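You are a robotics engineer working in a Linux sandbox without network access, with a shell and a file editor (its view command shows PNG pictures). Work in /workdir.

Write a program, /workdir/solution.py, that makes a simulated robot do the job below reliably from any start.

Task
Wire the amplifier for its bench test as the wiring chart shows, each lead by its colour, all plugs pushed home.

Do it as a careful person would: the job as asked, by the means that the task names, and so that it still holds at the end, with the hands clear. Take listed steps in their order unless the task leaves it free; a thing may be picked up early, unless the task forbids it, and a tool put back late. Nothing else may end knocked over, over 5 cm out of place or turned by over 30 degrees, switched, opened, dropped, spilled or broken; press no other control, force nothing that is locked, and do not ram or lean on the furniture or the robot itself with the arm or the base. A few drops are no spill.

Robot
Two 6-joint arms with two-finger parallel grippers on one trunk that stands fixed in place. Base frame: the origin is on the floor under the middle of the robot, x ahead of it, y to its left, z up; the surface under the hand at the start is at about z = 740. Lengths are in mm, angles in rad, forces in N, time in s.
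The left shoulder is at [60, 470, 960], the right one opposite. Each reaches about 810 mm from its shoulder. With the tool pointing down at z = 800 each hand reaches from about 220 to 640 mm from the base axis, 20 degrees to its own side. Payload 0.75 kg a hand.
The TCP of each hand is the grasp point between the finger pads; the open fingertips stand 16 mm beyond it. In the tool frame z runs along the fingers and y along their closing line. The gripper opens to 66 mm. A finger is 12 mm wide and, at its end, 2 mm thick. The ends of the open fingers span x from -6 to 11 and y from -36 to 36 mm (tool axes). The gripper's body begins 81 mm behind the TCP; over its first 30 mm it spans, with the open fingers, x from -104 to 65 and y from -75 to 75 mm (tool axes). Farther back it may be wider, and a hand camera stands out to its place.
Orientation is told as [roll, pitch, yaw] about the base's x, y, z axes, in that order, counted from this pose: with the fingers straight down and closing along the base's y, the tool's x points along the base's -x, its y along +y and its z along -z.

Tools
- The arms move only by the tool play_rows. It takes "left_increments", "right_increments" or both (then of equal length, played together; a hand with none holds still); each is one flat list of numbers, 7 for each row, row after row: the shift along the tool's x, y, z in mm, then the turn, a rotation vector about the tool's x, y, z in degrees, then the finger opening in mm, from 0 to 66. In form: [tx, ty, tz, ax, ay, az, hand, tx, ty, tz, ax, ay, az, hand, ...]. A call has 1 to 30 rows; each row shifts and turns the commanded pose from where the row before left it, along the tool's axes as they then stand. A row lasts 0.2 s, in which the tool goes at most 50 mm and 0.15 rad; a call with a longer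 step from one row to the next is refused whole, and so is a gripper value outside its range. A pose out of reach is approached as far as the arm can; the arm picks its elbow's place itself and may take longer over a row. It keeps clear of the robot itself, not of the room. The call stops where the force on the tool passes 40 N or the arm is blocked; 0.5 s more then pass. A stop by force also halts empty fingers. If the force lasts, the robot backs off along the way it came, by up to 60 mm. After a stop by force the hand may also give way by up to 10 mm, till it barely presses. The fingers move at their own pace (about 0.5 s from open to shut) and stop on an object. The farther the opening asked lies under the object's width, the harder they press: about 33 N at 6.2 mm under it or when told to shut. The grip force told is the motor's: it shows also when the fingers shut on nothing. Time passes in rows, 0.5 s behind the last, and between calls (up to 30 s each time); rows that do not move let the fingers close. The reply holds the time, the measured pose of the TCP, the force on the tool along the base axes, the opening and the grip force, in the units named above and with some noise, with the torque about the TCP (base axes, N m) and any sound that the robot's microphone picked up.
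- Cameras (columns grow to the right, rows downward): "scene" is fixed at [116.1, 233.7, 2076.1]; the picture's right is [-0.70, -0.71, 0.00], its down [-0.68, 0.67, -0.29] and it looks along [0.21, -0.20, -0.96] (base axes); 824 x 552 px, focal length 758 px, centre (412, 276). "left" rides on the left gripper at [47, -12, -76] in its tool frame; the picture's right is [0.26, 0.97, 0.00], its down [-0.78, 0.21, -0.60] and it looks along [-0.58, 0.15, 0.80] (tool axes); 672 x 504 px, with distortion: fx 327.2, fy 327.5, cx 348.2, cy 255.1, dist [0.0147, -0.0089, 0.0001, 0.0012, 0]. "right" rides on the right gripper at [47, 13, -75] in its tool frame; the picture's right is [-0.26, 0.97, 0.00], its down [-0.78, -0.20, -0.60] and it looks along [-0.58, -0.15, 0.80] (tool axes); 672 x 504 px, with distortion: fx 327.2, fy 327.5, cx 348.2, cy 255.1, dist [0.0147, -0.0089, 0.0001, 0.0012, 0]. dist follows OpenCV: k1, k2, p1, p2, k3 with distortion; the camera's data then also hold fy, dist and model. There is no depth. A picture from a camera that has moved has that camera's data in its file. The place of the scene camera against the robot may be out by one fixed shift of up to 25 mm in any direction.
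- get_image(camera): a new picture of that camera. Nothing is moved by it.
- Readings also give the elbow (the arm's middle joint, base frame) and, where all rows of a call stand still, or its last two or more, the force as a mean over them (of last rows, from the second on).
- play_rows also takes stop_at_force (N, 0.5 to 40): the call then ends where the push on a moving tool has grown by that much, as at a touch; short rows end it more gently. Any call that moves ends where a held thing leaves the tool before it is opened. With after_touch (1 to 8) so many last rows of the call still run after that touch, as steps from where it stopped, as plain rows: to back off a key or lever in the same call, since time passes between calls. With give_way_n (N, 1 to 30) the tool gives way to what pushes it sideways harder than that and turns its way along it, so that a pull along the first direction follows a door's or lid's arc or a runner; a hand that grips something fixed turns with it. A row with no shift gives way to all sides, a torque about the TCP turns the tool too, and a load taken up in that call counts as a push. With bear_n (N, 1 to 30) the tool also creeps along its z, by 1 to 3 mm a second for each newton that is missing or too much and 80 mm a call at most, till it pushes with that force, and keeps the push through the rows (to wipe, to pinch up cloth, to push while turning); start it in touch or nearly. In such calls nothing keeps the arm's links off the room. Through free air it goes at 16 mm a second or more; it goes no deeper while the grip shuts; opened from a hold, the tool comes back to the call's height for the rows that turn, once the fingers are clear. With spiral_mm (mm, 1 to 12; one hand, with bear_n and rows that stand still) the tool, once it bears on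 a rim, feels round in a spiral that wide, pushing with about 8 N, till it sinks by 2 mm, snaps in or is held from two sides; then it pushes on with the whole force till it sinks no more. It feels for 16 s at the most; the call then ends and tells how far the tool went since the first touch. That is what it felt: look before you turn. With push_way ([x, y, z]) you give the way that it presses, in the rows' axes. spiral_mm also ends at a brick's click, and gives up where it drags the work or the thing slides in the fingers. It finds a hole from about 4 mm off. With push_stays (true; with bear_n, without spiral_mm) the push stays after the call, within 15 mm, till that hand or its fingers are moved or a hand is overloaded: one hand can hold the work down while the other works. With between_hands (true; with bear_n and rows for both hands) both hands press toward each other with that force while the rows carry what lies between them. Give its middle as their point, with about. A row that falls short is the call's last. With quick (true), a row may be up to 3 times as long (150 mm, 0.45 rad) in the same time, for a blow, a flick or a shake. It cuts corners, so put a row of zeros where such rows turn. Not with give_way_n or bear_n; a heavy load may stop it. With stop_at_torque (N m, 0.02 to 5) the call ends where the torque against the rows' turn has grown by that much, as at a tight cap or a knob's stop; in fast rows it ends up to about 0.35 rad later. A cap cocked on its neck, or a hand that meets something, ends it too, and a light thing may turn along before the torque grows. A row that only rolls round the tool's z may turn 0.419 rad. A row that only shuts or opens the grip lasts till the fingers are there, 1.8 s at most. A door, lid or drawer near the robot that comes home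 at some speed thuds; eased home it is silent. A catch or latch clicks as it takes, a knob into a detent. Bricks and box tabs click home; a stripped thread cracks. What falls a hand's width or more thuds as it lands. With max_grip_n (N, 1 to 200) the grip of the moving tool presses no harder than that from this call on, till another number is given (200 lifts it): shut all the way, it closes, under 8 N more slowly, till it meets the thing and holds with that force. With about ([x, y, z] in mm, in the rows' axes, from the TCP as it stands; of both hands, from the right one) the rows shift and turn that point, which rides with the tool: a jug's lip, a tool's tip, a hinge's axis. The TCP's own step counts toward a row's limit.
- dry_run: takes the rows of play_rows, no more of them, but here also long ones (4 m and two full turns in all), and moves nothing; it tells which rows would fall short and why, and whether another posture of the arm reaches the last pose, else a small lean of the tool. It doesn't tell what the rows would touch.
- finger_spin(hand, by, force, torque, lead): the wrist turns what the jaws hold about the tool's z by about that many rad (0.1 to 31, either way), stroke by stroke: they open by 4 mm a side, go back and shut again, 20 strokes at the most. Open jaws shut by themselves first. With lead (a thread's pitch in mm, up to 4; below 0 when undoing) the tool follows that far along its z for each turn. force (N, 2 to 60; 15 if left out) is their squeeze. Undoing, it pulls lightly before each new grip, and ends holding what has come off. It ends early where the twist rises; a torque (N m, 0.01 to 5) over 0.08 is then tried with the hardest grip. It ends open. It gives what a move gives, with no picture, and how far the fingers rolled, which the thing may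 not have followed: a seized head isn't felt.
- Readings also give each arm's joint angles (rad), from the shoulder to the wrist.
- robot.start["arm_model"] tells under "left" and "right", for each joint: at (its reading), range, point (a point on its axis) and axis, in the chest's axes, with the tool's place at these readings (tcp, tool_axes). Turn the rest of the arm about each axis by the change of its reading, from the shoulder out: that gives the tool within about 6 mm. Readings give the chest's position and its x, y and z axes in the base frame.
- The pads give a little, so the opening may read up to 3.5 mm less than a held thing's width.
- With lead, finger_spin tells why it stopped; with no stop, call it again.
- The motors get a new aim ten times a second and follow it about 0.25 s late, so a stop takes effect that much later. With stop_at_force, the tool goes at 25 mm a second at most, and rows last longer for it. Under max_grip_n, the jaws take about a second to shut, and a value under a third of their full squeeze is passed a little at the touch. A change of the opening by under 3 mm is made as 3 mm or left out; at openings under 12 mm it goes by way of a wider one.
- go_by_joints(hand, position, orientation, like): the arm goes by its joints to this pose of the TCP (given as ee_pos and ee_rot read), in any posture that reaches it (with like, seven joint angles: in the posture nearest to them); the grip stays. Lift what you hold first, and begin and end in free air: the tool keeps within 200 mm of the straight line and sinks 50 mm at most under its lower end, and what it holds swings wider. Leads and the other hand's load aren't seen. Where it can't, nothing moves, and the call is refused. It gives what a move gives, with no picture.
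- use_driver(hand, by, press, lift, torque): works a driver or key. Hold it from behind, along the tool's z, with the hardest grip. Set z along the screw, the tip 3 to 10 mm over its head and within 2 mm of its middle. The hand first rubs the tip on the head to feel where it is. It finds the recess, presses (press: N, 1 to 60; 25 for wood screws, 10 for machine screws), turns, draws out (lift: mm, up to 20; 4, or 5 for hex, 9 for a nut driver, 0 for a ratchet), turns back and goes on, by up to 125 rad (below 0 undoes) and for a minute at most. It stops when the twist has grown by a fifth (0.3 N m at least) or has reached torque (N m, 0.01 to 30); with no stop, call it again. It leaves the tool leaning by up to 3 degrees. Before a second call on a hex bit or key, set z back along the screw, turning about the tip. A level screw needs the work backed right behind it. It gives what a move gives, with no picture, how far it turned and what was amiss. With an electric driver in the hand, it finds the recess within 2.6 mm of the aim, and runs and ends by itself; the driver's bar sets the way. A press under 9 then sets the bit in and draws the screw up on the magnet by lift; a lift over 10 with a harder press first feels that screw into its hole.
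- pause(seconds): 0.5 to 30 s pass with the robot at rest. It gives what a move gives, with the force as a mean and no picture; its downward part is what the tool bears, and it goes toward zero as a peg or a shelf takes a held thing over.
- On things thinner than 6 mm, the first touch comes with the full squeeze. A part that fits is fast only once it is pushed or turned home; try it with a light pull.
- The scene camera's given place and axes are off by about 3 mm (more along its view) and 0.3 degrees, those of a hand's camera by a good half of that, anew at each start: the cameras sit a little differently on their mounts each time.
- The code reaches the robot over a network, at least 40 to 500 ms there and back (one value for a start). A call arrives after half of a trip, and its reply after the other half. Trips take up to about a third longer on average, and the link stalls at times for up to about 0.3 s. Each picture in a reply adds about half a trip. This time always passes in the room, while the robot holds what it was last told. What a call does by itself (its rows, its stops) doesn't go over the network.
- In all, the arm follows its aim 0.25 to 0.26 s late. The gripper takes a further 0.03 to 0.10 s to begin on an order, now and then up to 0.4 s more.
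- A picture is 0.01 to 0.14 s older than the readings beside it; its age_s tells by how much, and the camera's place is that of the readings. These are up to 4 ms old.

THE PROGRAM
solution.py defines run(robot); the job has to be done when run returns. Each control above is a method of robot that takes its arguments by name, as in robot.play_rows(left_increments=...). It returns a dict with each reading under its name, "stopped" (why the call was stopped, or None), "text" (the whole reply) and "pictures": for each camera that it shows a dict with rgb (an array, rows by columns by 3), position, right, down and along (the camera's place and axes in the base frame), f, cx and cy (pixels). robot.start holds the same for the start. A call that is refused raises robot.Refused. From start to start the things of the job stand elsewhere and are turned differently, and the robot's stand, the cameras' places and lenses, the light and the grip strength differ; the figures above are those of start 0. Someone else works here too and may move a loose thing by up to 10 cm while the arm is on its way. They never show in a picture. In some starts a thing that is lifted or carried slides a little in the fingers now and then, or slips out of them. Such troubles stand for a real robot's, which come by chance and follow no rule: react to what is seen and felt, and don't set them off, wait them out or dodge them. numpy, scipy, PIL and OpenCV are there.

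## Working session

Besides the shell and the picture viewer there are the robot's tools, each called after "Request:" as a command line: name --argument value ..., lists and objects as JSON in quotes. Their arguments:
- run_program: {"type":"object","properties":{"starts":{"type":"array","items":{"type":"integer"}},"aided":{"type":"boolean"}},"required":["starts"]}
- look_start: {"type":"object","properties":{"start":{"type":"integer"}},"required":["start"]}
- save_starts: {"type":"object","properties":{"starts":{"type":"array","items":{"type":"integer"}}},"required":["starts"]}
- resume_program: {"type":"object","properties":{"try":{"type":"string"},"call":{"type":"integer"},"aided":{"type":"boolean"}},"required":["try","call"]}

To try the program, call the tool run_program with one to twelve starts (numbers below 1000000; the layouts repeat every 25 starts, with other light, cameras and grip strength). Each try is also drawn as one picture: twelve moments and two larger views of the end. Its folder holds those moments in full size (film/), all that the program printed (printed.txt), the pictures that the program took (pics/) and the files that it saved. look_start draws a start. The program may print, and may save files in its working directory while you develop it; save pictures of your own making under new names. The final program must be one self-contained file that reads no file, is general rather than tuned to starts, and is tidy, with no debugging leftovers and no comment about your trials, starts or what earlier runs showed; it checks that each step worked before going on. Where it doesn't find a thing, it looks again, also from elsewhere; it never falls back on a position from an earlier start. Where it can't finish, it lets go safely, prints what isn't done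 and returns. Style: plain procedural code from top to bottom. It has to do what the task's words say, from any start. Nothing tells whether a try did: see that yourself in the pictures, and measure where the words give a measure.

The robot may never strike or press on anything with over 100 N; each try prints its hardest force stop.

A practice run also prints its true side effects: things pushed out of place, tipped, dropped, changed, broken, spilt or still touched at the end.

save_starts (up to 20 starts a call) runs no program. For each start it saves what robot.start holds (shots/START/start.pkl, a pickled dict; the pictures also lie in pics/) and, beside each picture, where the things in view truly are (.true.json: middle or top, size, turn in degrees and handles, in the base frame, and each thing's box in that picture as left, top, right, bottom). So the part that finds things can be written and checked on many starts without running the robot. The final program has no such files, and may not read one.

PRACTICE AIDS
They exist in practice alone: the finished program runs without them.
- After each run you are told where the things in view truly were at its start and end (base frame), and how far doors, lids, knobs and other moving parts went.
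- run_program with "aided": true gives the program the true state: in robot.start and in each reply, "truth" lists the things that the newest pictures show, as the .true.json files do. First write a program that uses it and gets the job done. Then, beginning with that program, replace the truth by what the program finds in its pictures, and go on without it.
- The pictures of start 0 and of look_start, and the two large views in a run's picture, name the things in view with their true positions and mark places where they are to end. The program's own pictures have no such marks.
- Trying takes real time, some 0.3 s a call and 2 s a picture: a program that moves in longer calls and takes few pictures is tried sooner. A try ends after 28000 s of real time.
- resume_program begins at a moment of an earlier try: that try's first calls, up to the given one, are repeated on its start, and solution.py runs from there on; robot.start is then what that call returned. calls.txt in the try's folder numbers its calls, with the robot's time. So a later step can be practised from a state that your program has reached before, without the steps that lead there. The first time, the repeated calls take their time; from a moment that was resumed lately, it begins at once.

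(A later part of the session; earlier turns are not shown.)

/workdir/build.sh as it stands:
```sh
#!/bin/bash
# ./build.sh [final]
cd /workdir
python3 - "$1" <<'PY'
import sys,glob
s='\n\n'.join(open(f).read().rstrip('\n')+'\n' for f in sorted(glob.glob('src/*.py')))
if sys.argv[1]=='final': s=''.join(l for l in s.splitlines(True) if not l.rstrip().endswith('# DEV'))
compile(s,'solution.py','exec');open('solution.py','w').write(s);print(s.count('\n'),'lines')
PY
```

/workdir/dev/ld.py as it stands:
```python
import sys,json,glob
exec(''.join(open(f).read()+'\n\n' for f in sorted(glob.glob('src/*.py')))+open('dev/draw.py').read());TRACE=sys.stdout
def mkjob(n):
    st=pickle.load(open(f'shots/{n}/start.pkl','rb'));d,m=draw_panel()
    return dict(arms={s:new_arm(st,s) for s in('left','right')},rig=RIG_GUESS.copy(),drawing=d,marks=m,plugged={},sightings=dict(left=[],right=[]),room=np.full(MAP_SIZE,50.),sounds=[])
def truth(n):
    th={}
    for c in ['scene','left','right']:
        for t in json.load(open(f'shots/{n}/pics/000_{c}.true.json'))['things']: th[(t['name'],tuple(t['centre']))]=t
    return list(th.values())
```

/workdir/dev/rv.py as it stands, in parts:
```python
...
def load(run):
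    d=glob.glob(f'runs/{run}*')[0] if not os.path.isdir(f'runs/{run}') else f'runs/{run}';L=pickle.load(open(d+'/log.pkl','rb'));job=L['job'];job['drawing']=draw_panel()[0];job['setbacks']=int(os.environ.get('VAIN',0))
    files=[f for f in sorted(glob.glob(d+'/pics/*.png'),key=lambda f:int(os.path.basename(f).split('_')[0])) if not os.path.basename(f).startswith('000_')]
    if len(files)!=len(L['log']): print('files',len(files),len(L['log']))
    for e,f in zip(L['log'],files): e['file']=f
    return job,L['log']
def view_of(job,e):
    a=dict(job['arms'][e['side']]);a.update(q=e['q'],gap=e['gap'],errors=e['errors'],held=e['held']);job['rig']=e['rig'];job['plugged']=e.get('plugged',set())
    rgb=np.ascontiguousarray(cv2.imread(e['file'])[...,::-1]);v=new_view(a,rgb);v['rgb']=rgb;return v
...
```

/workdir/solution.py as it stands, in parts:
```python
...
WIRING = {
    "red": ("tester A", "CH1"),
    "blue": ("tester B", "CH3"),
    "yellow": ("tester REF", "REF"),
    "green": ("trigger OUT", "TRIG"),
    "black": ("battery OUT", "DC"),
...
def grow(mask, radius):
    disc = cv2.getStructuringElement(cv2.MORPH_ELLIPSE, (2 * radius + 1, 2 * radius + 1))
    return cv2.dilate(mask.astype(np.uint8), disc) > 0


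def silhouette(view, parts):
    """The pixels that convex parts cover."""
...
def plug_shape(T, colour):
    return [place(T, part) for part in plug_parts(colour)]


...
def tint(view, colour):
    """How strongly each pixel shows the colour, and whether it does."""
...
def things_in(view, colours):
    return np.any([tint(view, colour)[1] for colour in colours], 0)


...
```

View /workdir/v/a.png

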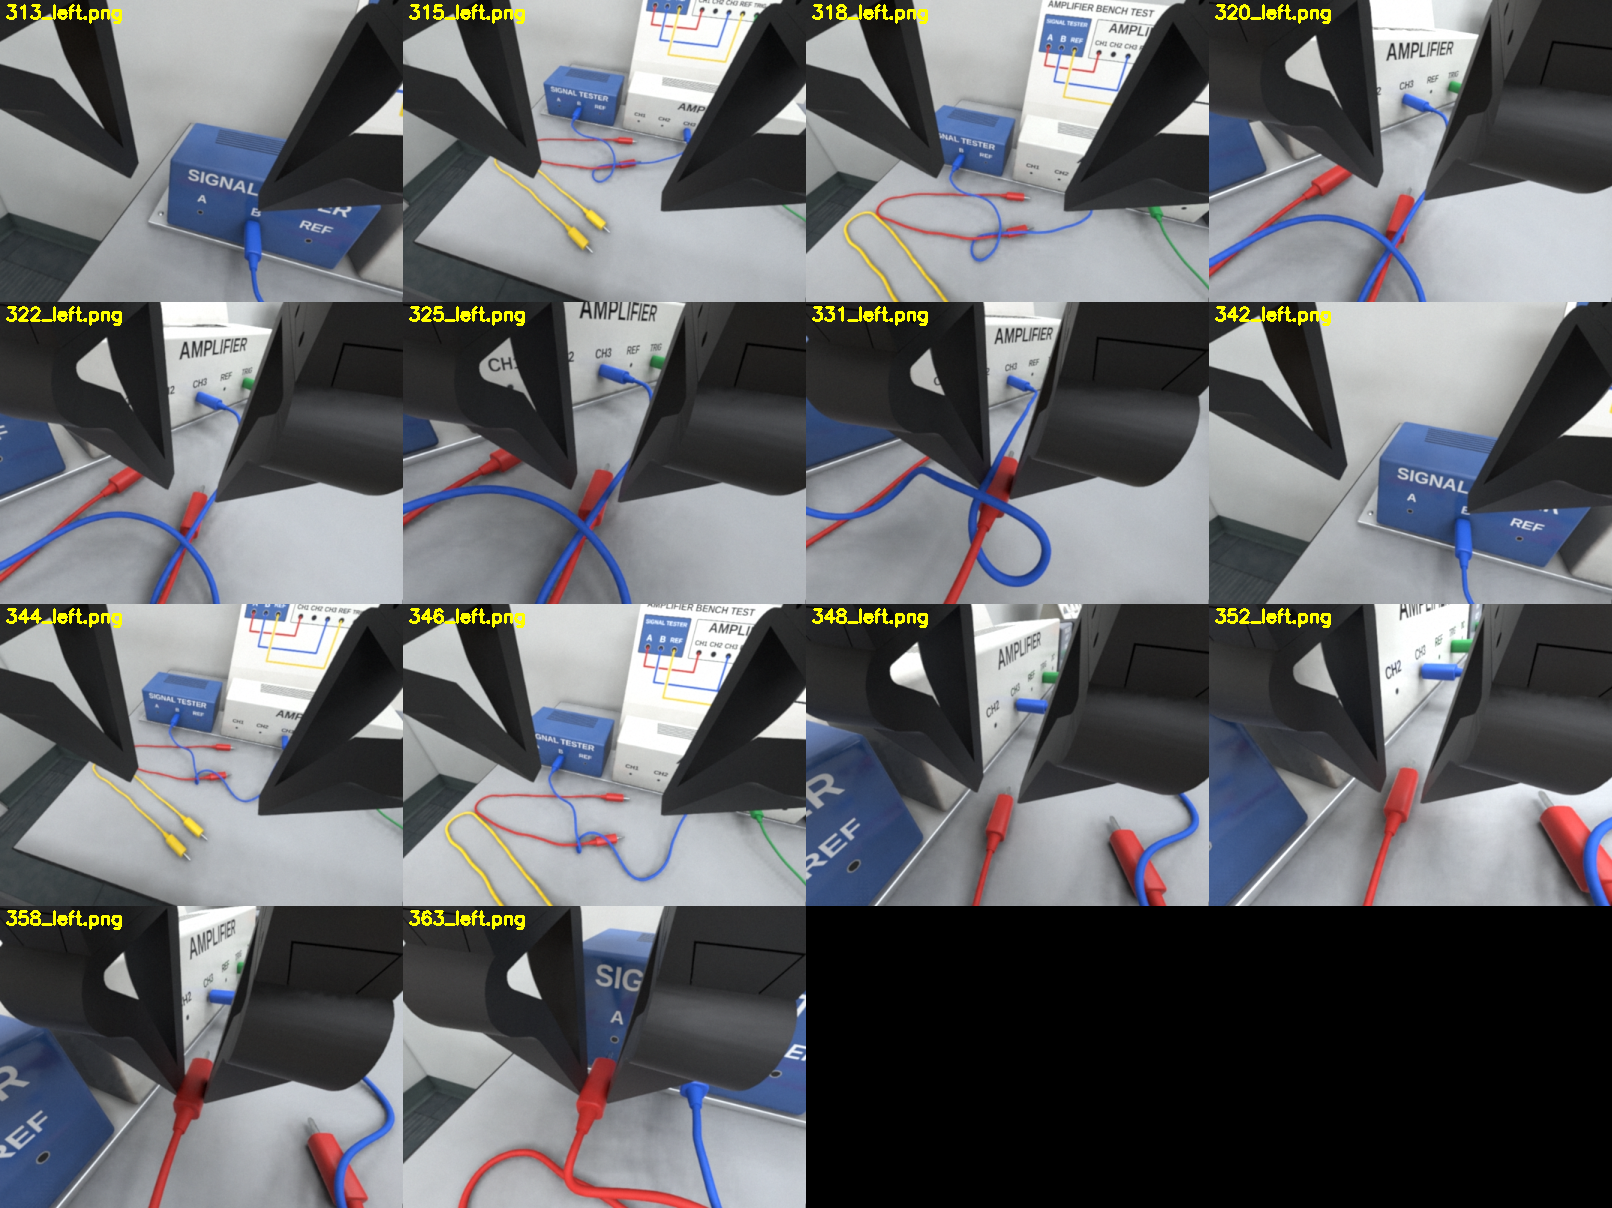

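View /workdir/v/b.png

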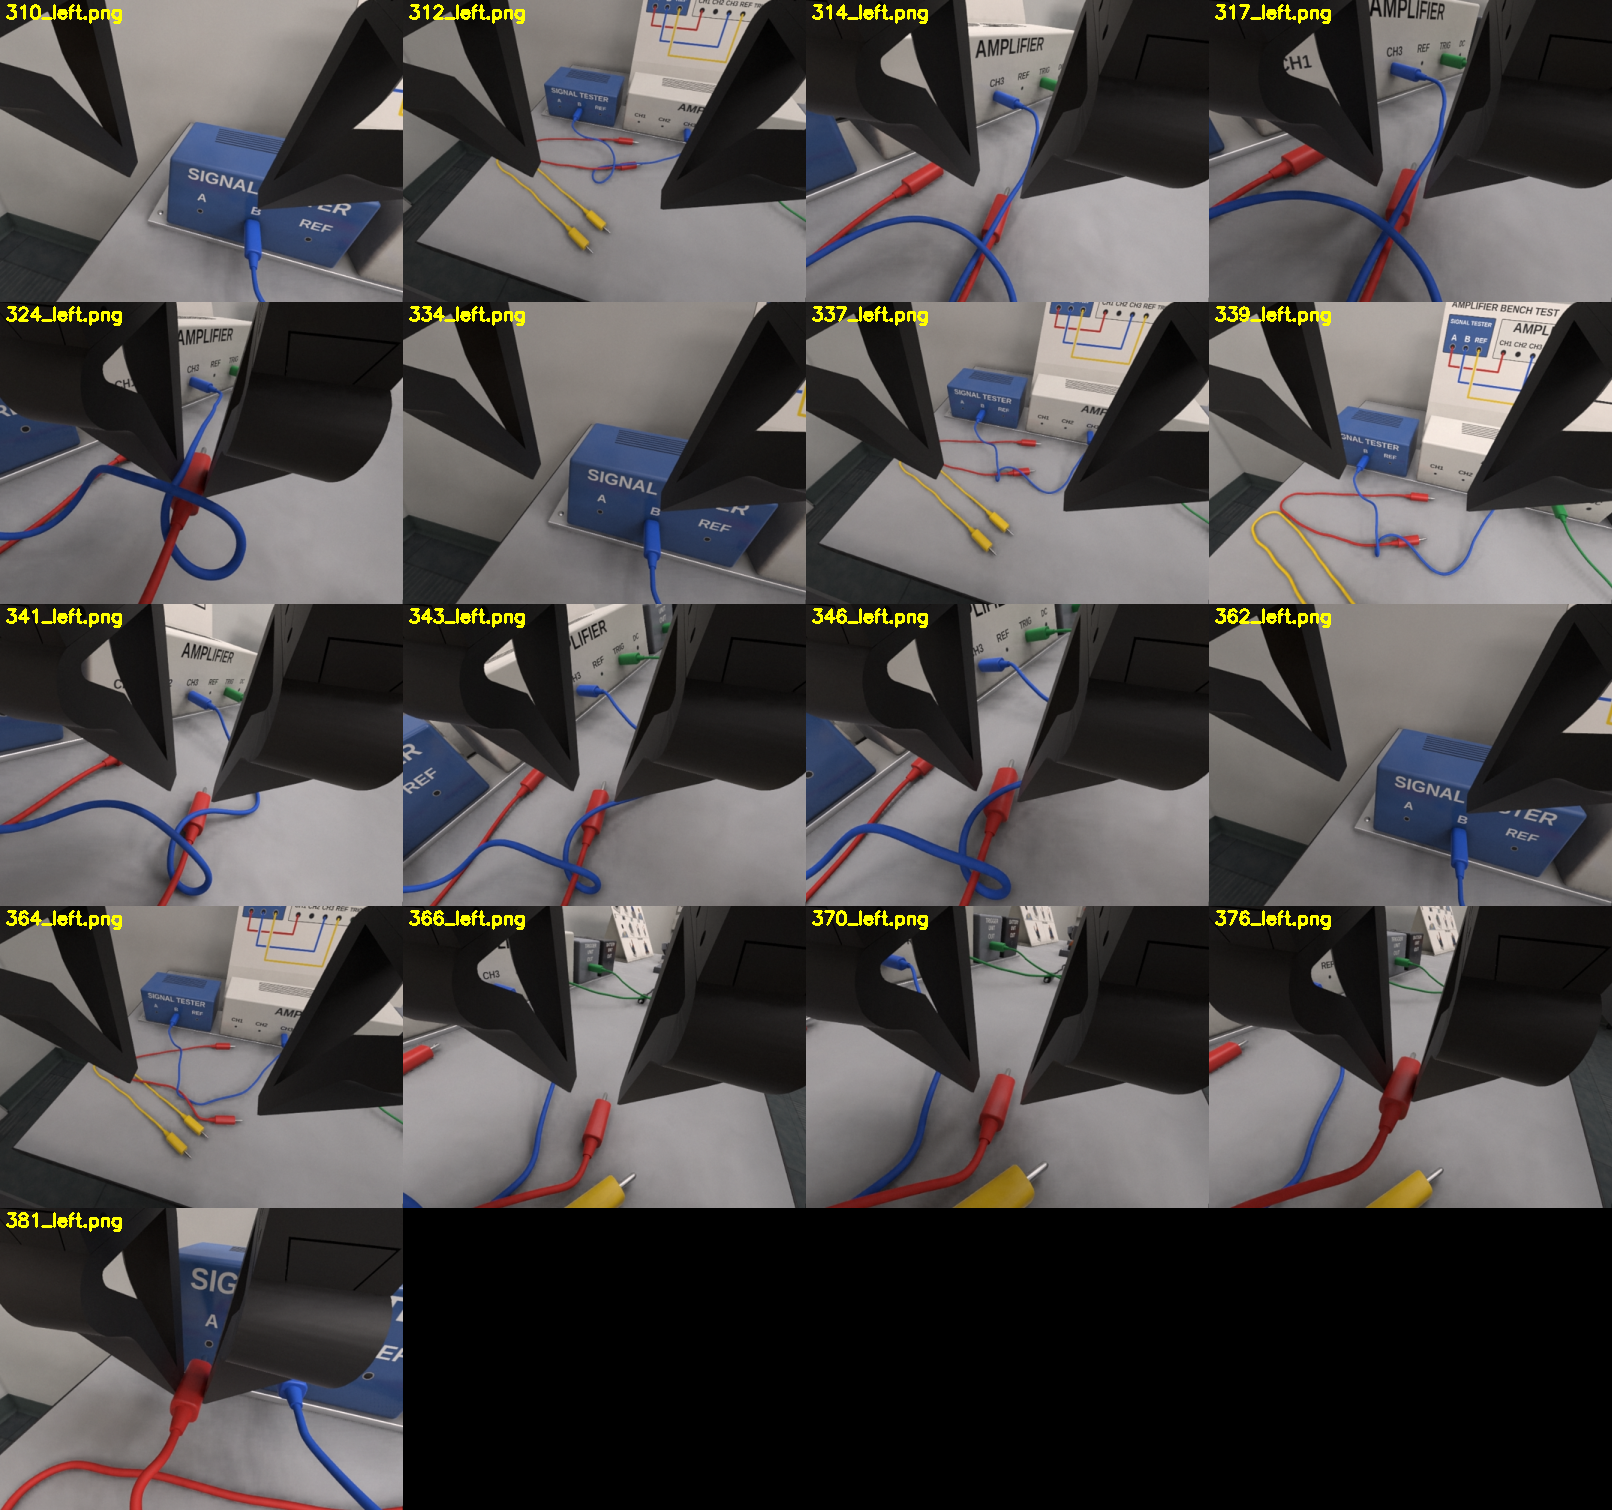

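```bash
cd /workdir && ls runs/*/log.pkl | sed 's/_start.*//' | uniq -c; cat dev/replay.py; cat dev/rv.py | head -40; grep -l "passed its limit\|holds the hand" runs/*/printed.txt | tr '\n' ' '
```

```text
      1 runs/004
      1 runs/005
      1 runs/006
      1 runs/007
      1 runs/008
      1 runs/009
      1 runs/010
      1 runs/011
      1 runs/012
      3 runs/013
     12 runs/014
     12 runs/015
      1 runs/018
     12 runs/019
     12 runs/020
      1 runs/021
      1 runs/022
      1 runs/023
     12 runs/024
      1 runs/029
      1 runs/030
      1 runs/031
      1 runs/032
      1 runs/033
# rebuild a job from the pictures of a run made with the final build
exec(open('dev/ld.py').read())
def picview(job,f,gap=OPEN):
    side='left' if 'left' in os.path.basename(f) else 'right';arm=job['arms'][side];p=json.load(open(f[:-4]+'.json'))
    cam=shift(*p['position']);cam[:3,:3]=Rotation.from_matrix(np.transpose([p['right'],p['down'],p['along']])).as_matrix()
    arm['q']=posture(arm,cam@inverse(arm['mount']));arm['gap']=gap
    rgb=np.ascontiguousarray(cv2.imread(f)[...,::-1]);v=new_view(arm,rgb);v['rgb']=rgb
    return v
def files_of(run): return [f for f in sorted(glob.glob(f'runs/{run}/pics/*.png'),key=lambda f:int(os.path.basename(f).split('_')[0])) if not os.path.basename(f).startswith('000_')]
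def replay(run,start):
    cache=f'runs/{run}/replay.pkl'
    if os.path.exists(cache): return pickle.load(open(cache,'rb'))
    job=mkjob(start);job['plugged']=set();job['setbacks']=0
    for f in files_of(run)[:12]:
        v=picview(job,f);count=len(job['sightings'][v['arm']['side']]);note_fingertips(v)
        if not (count and register(job,v,(12,8,4) if count<3 else (6,4))): register(job,v,(12,8,4),from_title=True)
    for f in files_of(run)[12:17]:
        v=picview(job,f);note_fingertips(v);register(job,v,(4,))
    pickle.dump(job,open(cache,'wb'));return job
exec(open('dev/ld.py').read())
import copy
def load(run):
    d=glob.glob(f'runs/{run}*')[0] if not os.path.isdir(f'runs/{run}') else f'runs/{run}';L=pickle.load(open(d+'/log.pkl','rb'));job=L['job'];job['drawing']=draw_panel()[0];job['setbacks']=int(os.environ.get('VAIN',0))
    files=[f for f in sorted(glob.glob(d+'/pics/*.png'),key=lambda f:int(os.path.basename(f).split('_')[0])) if not os.path.basename(f).startswith('000_')]
    if len(files)!=len(L['log']): print('files',len(files),len(L['log']))
    for e,f in zip(L['log'],files): e['file']=f
    return job,L['log']
def view_of(job,e):
    a=dict(job['arms'][e['side']]);a.update(q=e['q'],gap=e['gap'],errors=e['errors'],held=e['held']);job['rig']=e['rig'];job['plugged']=e.get('plugged',set())
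    rgb=np.ascontiguousarray(cv2.imread(e['file'])[...,::-1]);v=new_view(a,rgb);v['rgb']=rgb;return v
if __name__=='__main__' and len(sys.argv)>2 and sys.argv[0].endswith('rv.py'):
    job,G=load(sys.argv[1]);sel=sys.argv[2];ims=[];w=int(sys.argv[3]) if len(sys.argv)>3 else 200
    idx=[int(i) for i in sel.split(',')] if sel[0].isdigit() else [i for i,e in enumerate(G) if (e['tag'] or '').startswith(tuple(sel.split(',')))]
    for i in idx[:24]:
        e=G[i];v=view_of(job,e);fit=e.get('fit') or (e['held'] and (e['held']['colour'],true_tool(v['arm'])@e['held']['pose']))
        if fit and w: im=zoom(v,fit[1],fit[0],w,400/w,False)
        else:
            im=v['rgb'].copy()
            for c,T in ([fit] if fit else [])+e.get('fits',[]): overlay(v,T,c,im)
            im=im[::-1,::-1]
            if w: im=cv2.resize(im,(400,400))
        ims.append(label(im,f"{i} {e['side'][0]} {e['tag']}"))
    sheet(ims,min(len(ims),4 if w else 3),1 if w or len(ims)<3 else .9)
runs/007_start1/printed.txt runs/010_start1/printed.txt runs/012_start1/printed.txt runs/015_start23/printed.txt runs/018_start23/printed.txt runs/019_start30/printed.txt runs/020_start39/printed.txt runs/020_start40/printed.txt runs/020_start44/printed.txt runs/020_start46/printed.txt runs/020_start49/printed.txt runs/020_start82/printed.txt runs/021_start82/printed.txt runs/024_start53/printed.txt runs/024_start55/printed.txt runs/024_start59/printed.txt runs/026_start107/printed.txt runs/027_start500005/printed.txt runs/027_start700007/printed.txt runs/035_start810018/printed.txt runs/036_start155/printed.txt runs/036_start180/printed.txt 
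```

```bash
cd /workdir && cat dev/ld.py | head -30; cat > dev/ride.py <<'EOF'
exec(open('dev/rv.py').read())
out=[]
for d in sorted(glob.glob('runs/01[459]_*')+glob.glob('runs/02[04]_*')):
    job,G=load(d[5:])
    for i,e in enumerate(G):
        if (e['tag'] or '').startswith('held') and e.get('fit'):
            v=view_of(job,e);c,T=e['fit']
            body=silhouette(v,plug_shape(T,c)[:1])&~v['blind']
            oth=things_in(v,set(WIRING)-{c,'black'})&~tint(v,c)[1]
            inner=~grow(~body,2)
            out.append((oth[inner].mean() if inner.any() else 0,d,i,c,e['file'],(~tint(v,c)[1])[inner].mean()))
pickle.dump(out,open('/tmp/ride.pkl','wb'))
print(len(out))
for o in sorted(out,reverse=True)[:25]: print(o)
print()
for o in sorted(out,key=lambda o:-o[5])[:25]: print(o)
EOF
./build.sh && python3 dev/ride.py; ./build.sh final; cmp solution.py bak/final_c.py
```

```text
import sys,json,glob
exec(''.join(open(f).read()+'\n\n' for f in sorted(glob.glob('src/*.py')))+open('dev/draw.py').read());TRACE=sys.stdout
def mkjob(n):
    st=pickle.load(open(f'shots/{n}/start.pkl','rb'));d,m=draw_panel()
    return dict(arms={s:new_arm(st,s) for s in('left','right')},rig=RIG_GUESS.copy(),drawing=d,marks=m,plugged={},sightings=dict(left=[],right=[]),room=np.full(MAP_SIZE,50.),sounds=[])
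def truth(n):
    th={}
    for c in ['scene','left','right']:
        for t in json.load(open(f'shots/{n}/pics/000_{c}.true.json'))['things']: th[(t['name'],tuple(t['centre']))]=t
    return list(th.values())
1720 lines
611
(np.float64(0.3368237347294939), 'runs/020_start57', 69, 'black', 'runs/020_start57/pics/448_right.png', np.float64(0.33987783595113435))
(np.float64(0.3271889400921659), 'runs/019_start47', 58, 'black', 'runs/019_start47/pics/365_right.png', np.float64(0.3336405529953917))
(np.float64(0.29874213836477986), 'runs/024_start55', 51, 'red', 'runs/024_start55/pics/306_left.png', np.float64(0.3270440251572327))
(np.float64(0.2745961820851689), 'runs/020_start41', 76, 'black', 'runs/020_start41/pics/473_right.png', np.float64(0.27802251590797844))
(np.float64(0.2198994442974332), 'runs/019_start30', 49, 'red', 'runs/019_start30/pics/301_left.png', np.float64(0.24503836993913733))
(np.float64(0.1688), 'runs/014_start7', 35, 'red', 'runs/014_start7/pics/194_left.png', np.float64(0.18693333333333334))
(np.float64(0.034075420263516586), 'runs/024_start59', 61, 'black', 'runs/024_start59/pics/395_right.png', np.float64(0.03589277601090413))
(np.float64(0.030913978494623656), 'runs/015_start25', 56, 'black', 'runs/015_start25/pics/358_right.png', np.float64(0.03181003584229391))
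(np.float64(0.02663337494798169), 'runs/019_start34', 50, 'black', 'runs/019_start34/pics/311_right.png', np.float64(0.02746566791510612))
(np.float64(0.01568441064638783), 'runs/014_start7', 63, 'black', 'runs/014_start7/pics/403_right.png', np.float64(0.019011406844106463))
(np.float64(0.0006038647342995169), 'runs/024_start52', 60, 'black', 'runs/024_start52/pics/384_right.png', np.float64(0.0006038647342995169))
(np.float64(0.0), 'runs/024_start63', 77, 'yellow', 'runs/024_start63/pics/510_right.png', np.float64(0.0))
(np.float64(0.0), 'runs/024_start63', 72, 'yellow', 'runs/024_start63/pics/473_left.png', np.float64(0.0))
(np.float64(0.0), 'runs/024_start63', 67, 'blue', 'runs/024_start63/pics/433_right.png', np.float64(0.0))
(np.float64(0.0), 'runs/024_start63', 59, 'blue', 'runs/024_start63/pics/376_left.png', np.float64(0.0))
(np.float64(0.0), 'runs/024_start63', 54, 'red', 'runs/024_start63/pics/340_left.png', np.float64(0.0))
(np.float64(0.0), 'runs/024_start63', 46, 'red', 'runs/024_start63/pics/282_left.png', np.float64(0.0))
(np.float64(0.0), 'runs/024_start63', 41, 'black', 'runs/024_start63/pics/243_right.png', np.float64(0.0))
(np.float64(0.0), 'runs/024_start63', 36, 'black', 'runs/024_start63/pics/207_right.png', np.float64(0.0))
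(np.float64(0.0), 'runs/024_start63', 31, 'green', 'runs/024_start63/pics/159_right.png', np.float64(0.0))
(np.float64(0.0), 'runs/024_start63', 23, 'green', 'runs/024_start63/pics/089_right.png', np.float64(0.0))
(np.float64(0.0), 'runs/024_start62', 94, 'yellow', 'runs/024_start62/pics/597_right.png', np.float64(0.0))
(np.float64(0.0), 'runs/024_start62', 89, 'yellow', 'runs/024_start62/pics/560_left.png', np.float64(0.0))
(np.float64(0.0), 'runs/024_start62', 84, 'black', 'runs/024_start62/pics/524_right.png', np.float64(0.0))
(np.float64(0.0), 'runs/024_start62', 75, 'black', 'runs/024_start62/pics/468_right.png', np.float64(0.0))

(np.float64(0.3368237347294939), 'runs/020_start57', 69, 'black', 'runs/020_start57/pics/448_right.png', np.float64(0.33987783595113435))
(np.float64(0.3271889400921659), 'runs/019_start47', 58, 'black', 'runs/019_start47/pics/365_right.png', np.float64(0.3336405529953917))
(np.float64(0.29874213836477986), 'runs/024_start55', 51, 'red', 'runs/024_start55/pics/306_left.png', np.float64(0.3270440251572327))
(np.float64(0.2745961820851689), 'runs/020_start41', 76, 'black', 'runs/020_start41/pics/473_right.png', np.float64(0.27802251590797844))
(np.float64(0.2198994442974332), 'runs/019_start30', 49, 'red', 'runs/019_start30/pics/301_left.png', np.float64(0.24503836993913733))
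(np.float64(0.1688), 'runs/014_start7', 35, 'red', 'runs/014_start7/pics/194_left.png', np.float64(0.18693333333333334))
(np.float64(0.0), 'runs/020_start82', 141, 'black', 'runs/020_start82/pics/705_right.png', np.float64(0.1384373361300472))
(np.float64(0.034075420263516586), 'runs/024_start59', 61, 'black', 'runs/024_start59/pics/395_right.png', np.float64(0.03589277601090413))
(np.float64(0.030913978494623656), 'runs/015_start25', 56, 'black', 'runs/015_start25/pics/358_right.png', np.float64(0.03181003584229391))
(np.float64(0.02663337494798169), 'runs/019_start34', 50, 'black', 'runs/019_start34/pics/311_right.png', np.float64(0.02746566791510612))
(np.float64(0.0), 'runs/015_start19', 31, 'green', 'runs/015_start19/pics/156_right.png', np.float64(0.022678951098511695))
(np.float64(0.01568441064638783), 'runs/014_start7', 63, 'black', 'runs/014_start7/pics/403_right.png', np.float64(0.019011406844106463))
(np.float64(0.0), 'runs/020_start41', 67, 'green', 'runs/020_start41/pics/410_right.png', np.float64(0.011946902654867256))
(np.float64(0.0), 'runs/024_start61', 20, 'green', 'runs/024_start61/pics/067_right.png', np.float64(0.01096319498825372))
(np.float64(0.0), 'runs/020_start41', 62, 'green', 'runs/020_start41/pics/368_right.png', np.float64(0.005643585847623182))
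(np.float64(0.0), 'runs/024_start50', 55, 'green', 'runs/024_start50/pics/338_right.png', np.float64(0.0051578295853105015))
(np.float64(0.0), 'runs/019_start29', 51, 'green', 'runs/019_start29/pics/321_right.png', np.float64(0.004866180048661801))
(np.float64(0.0), 'runs/019_start35', 20, 'green', 'runs/019_start35/pics/065_right.png', np.float64(0.002970070824765821))
(np.float64(0.0), 'runs/014_start6', 60, 'green', 'runs/014_start6/pics/367_right.png', np.float64(0.001326259946949602))
(np.float64(0.0), 'runs/014_start4', 49, 'green', 'runs/014_start4/pics/288_right.png', np.float64(0.0011930326890956812))
(np.float64(0.0), 'runs/015_start23', 25, 'green', 'runs/015_start23/pics/113_right.png', np.float64(0.001065340909090909))
(np.float64(0.0), 'runs/024_start61', 25, 'green', 'runs/024_start61/pics/117_right.png', np.float64(0.0008960573476702509))
(np.float64(0.0), 'runs/019_start36', 21, 'green', 'runs/019_start36/pics/067_right.png', np.float64(0.0007227174174897615))
(np.float64(0.0), 'runs/014_start15', 19, 'green', 'runs/014_start15/pics/063_right.png', np.float64(0.0006847751654873316))
(np.float64(0.0), 'runs/014_start10', 29, 'green', 'runs/014_start10/pics/142_right.png', np.float64(0.0006744604316546763))
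1671 lines
```

```bash
cd /workdir && python3 - <<'EOF'
import pickle,cv2,numpy as np
o=sorted(pickle.load(open('/tmp/ride.pkl','rb')),key=lambda o:-o[5])[:12]
ims=[]
for x in o:
    im=cv2.resize(cv2.imread(x[4])[::-1,::-1],None,fx=.6,fy=.6,interpolation=cv2.INTER_AREA);cv2.putText(im,f"{x[1][5:]} {x[2]} {x[5]:.2f}",(5,18),0,.6,(0,255,255),2);ims.append(im)
cv2.imwrite('v/a.png',np.vstack([np.hstack(ims[i:i+4]) for i in range(0,12,4)]))
EOF
for r in 020_start57 019_start47 024_start55 020_start41 019_start30 014_start7; do echo $r; cat runs/$r/printed.txt | cut -c1-100; done
```

```text
020_start57
All ten plugs are home.
019_start47
All ten plugs are home.
024_start55
stopped in row 12 (left hand): the force on the tool passed its limit at 40 N (the readings are from
the red plug isn't where it was
stopped in row 2 (left hand): the force on the tool passed its limit at 40 N (the readings are from 
All ten plugs are home.
020_start41
All ten plugs are home.
019_start30
stopped in row 11 (left hand): the force on the tool passed its limit at 40 N (the readings are from
All ten plugs are home.
014_start7
the green plug can't be reached
All ten plugs are home.
```

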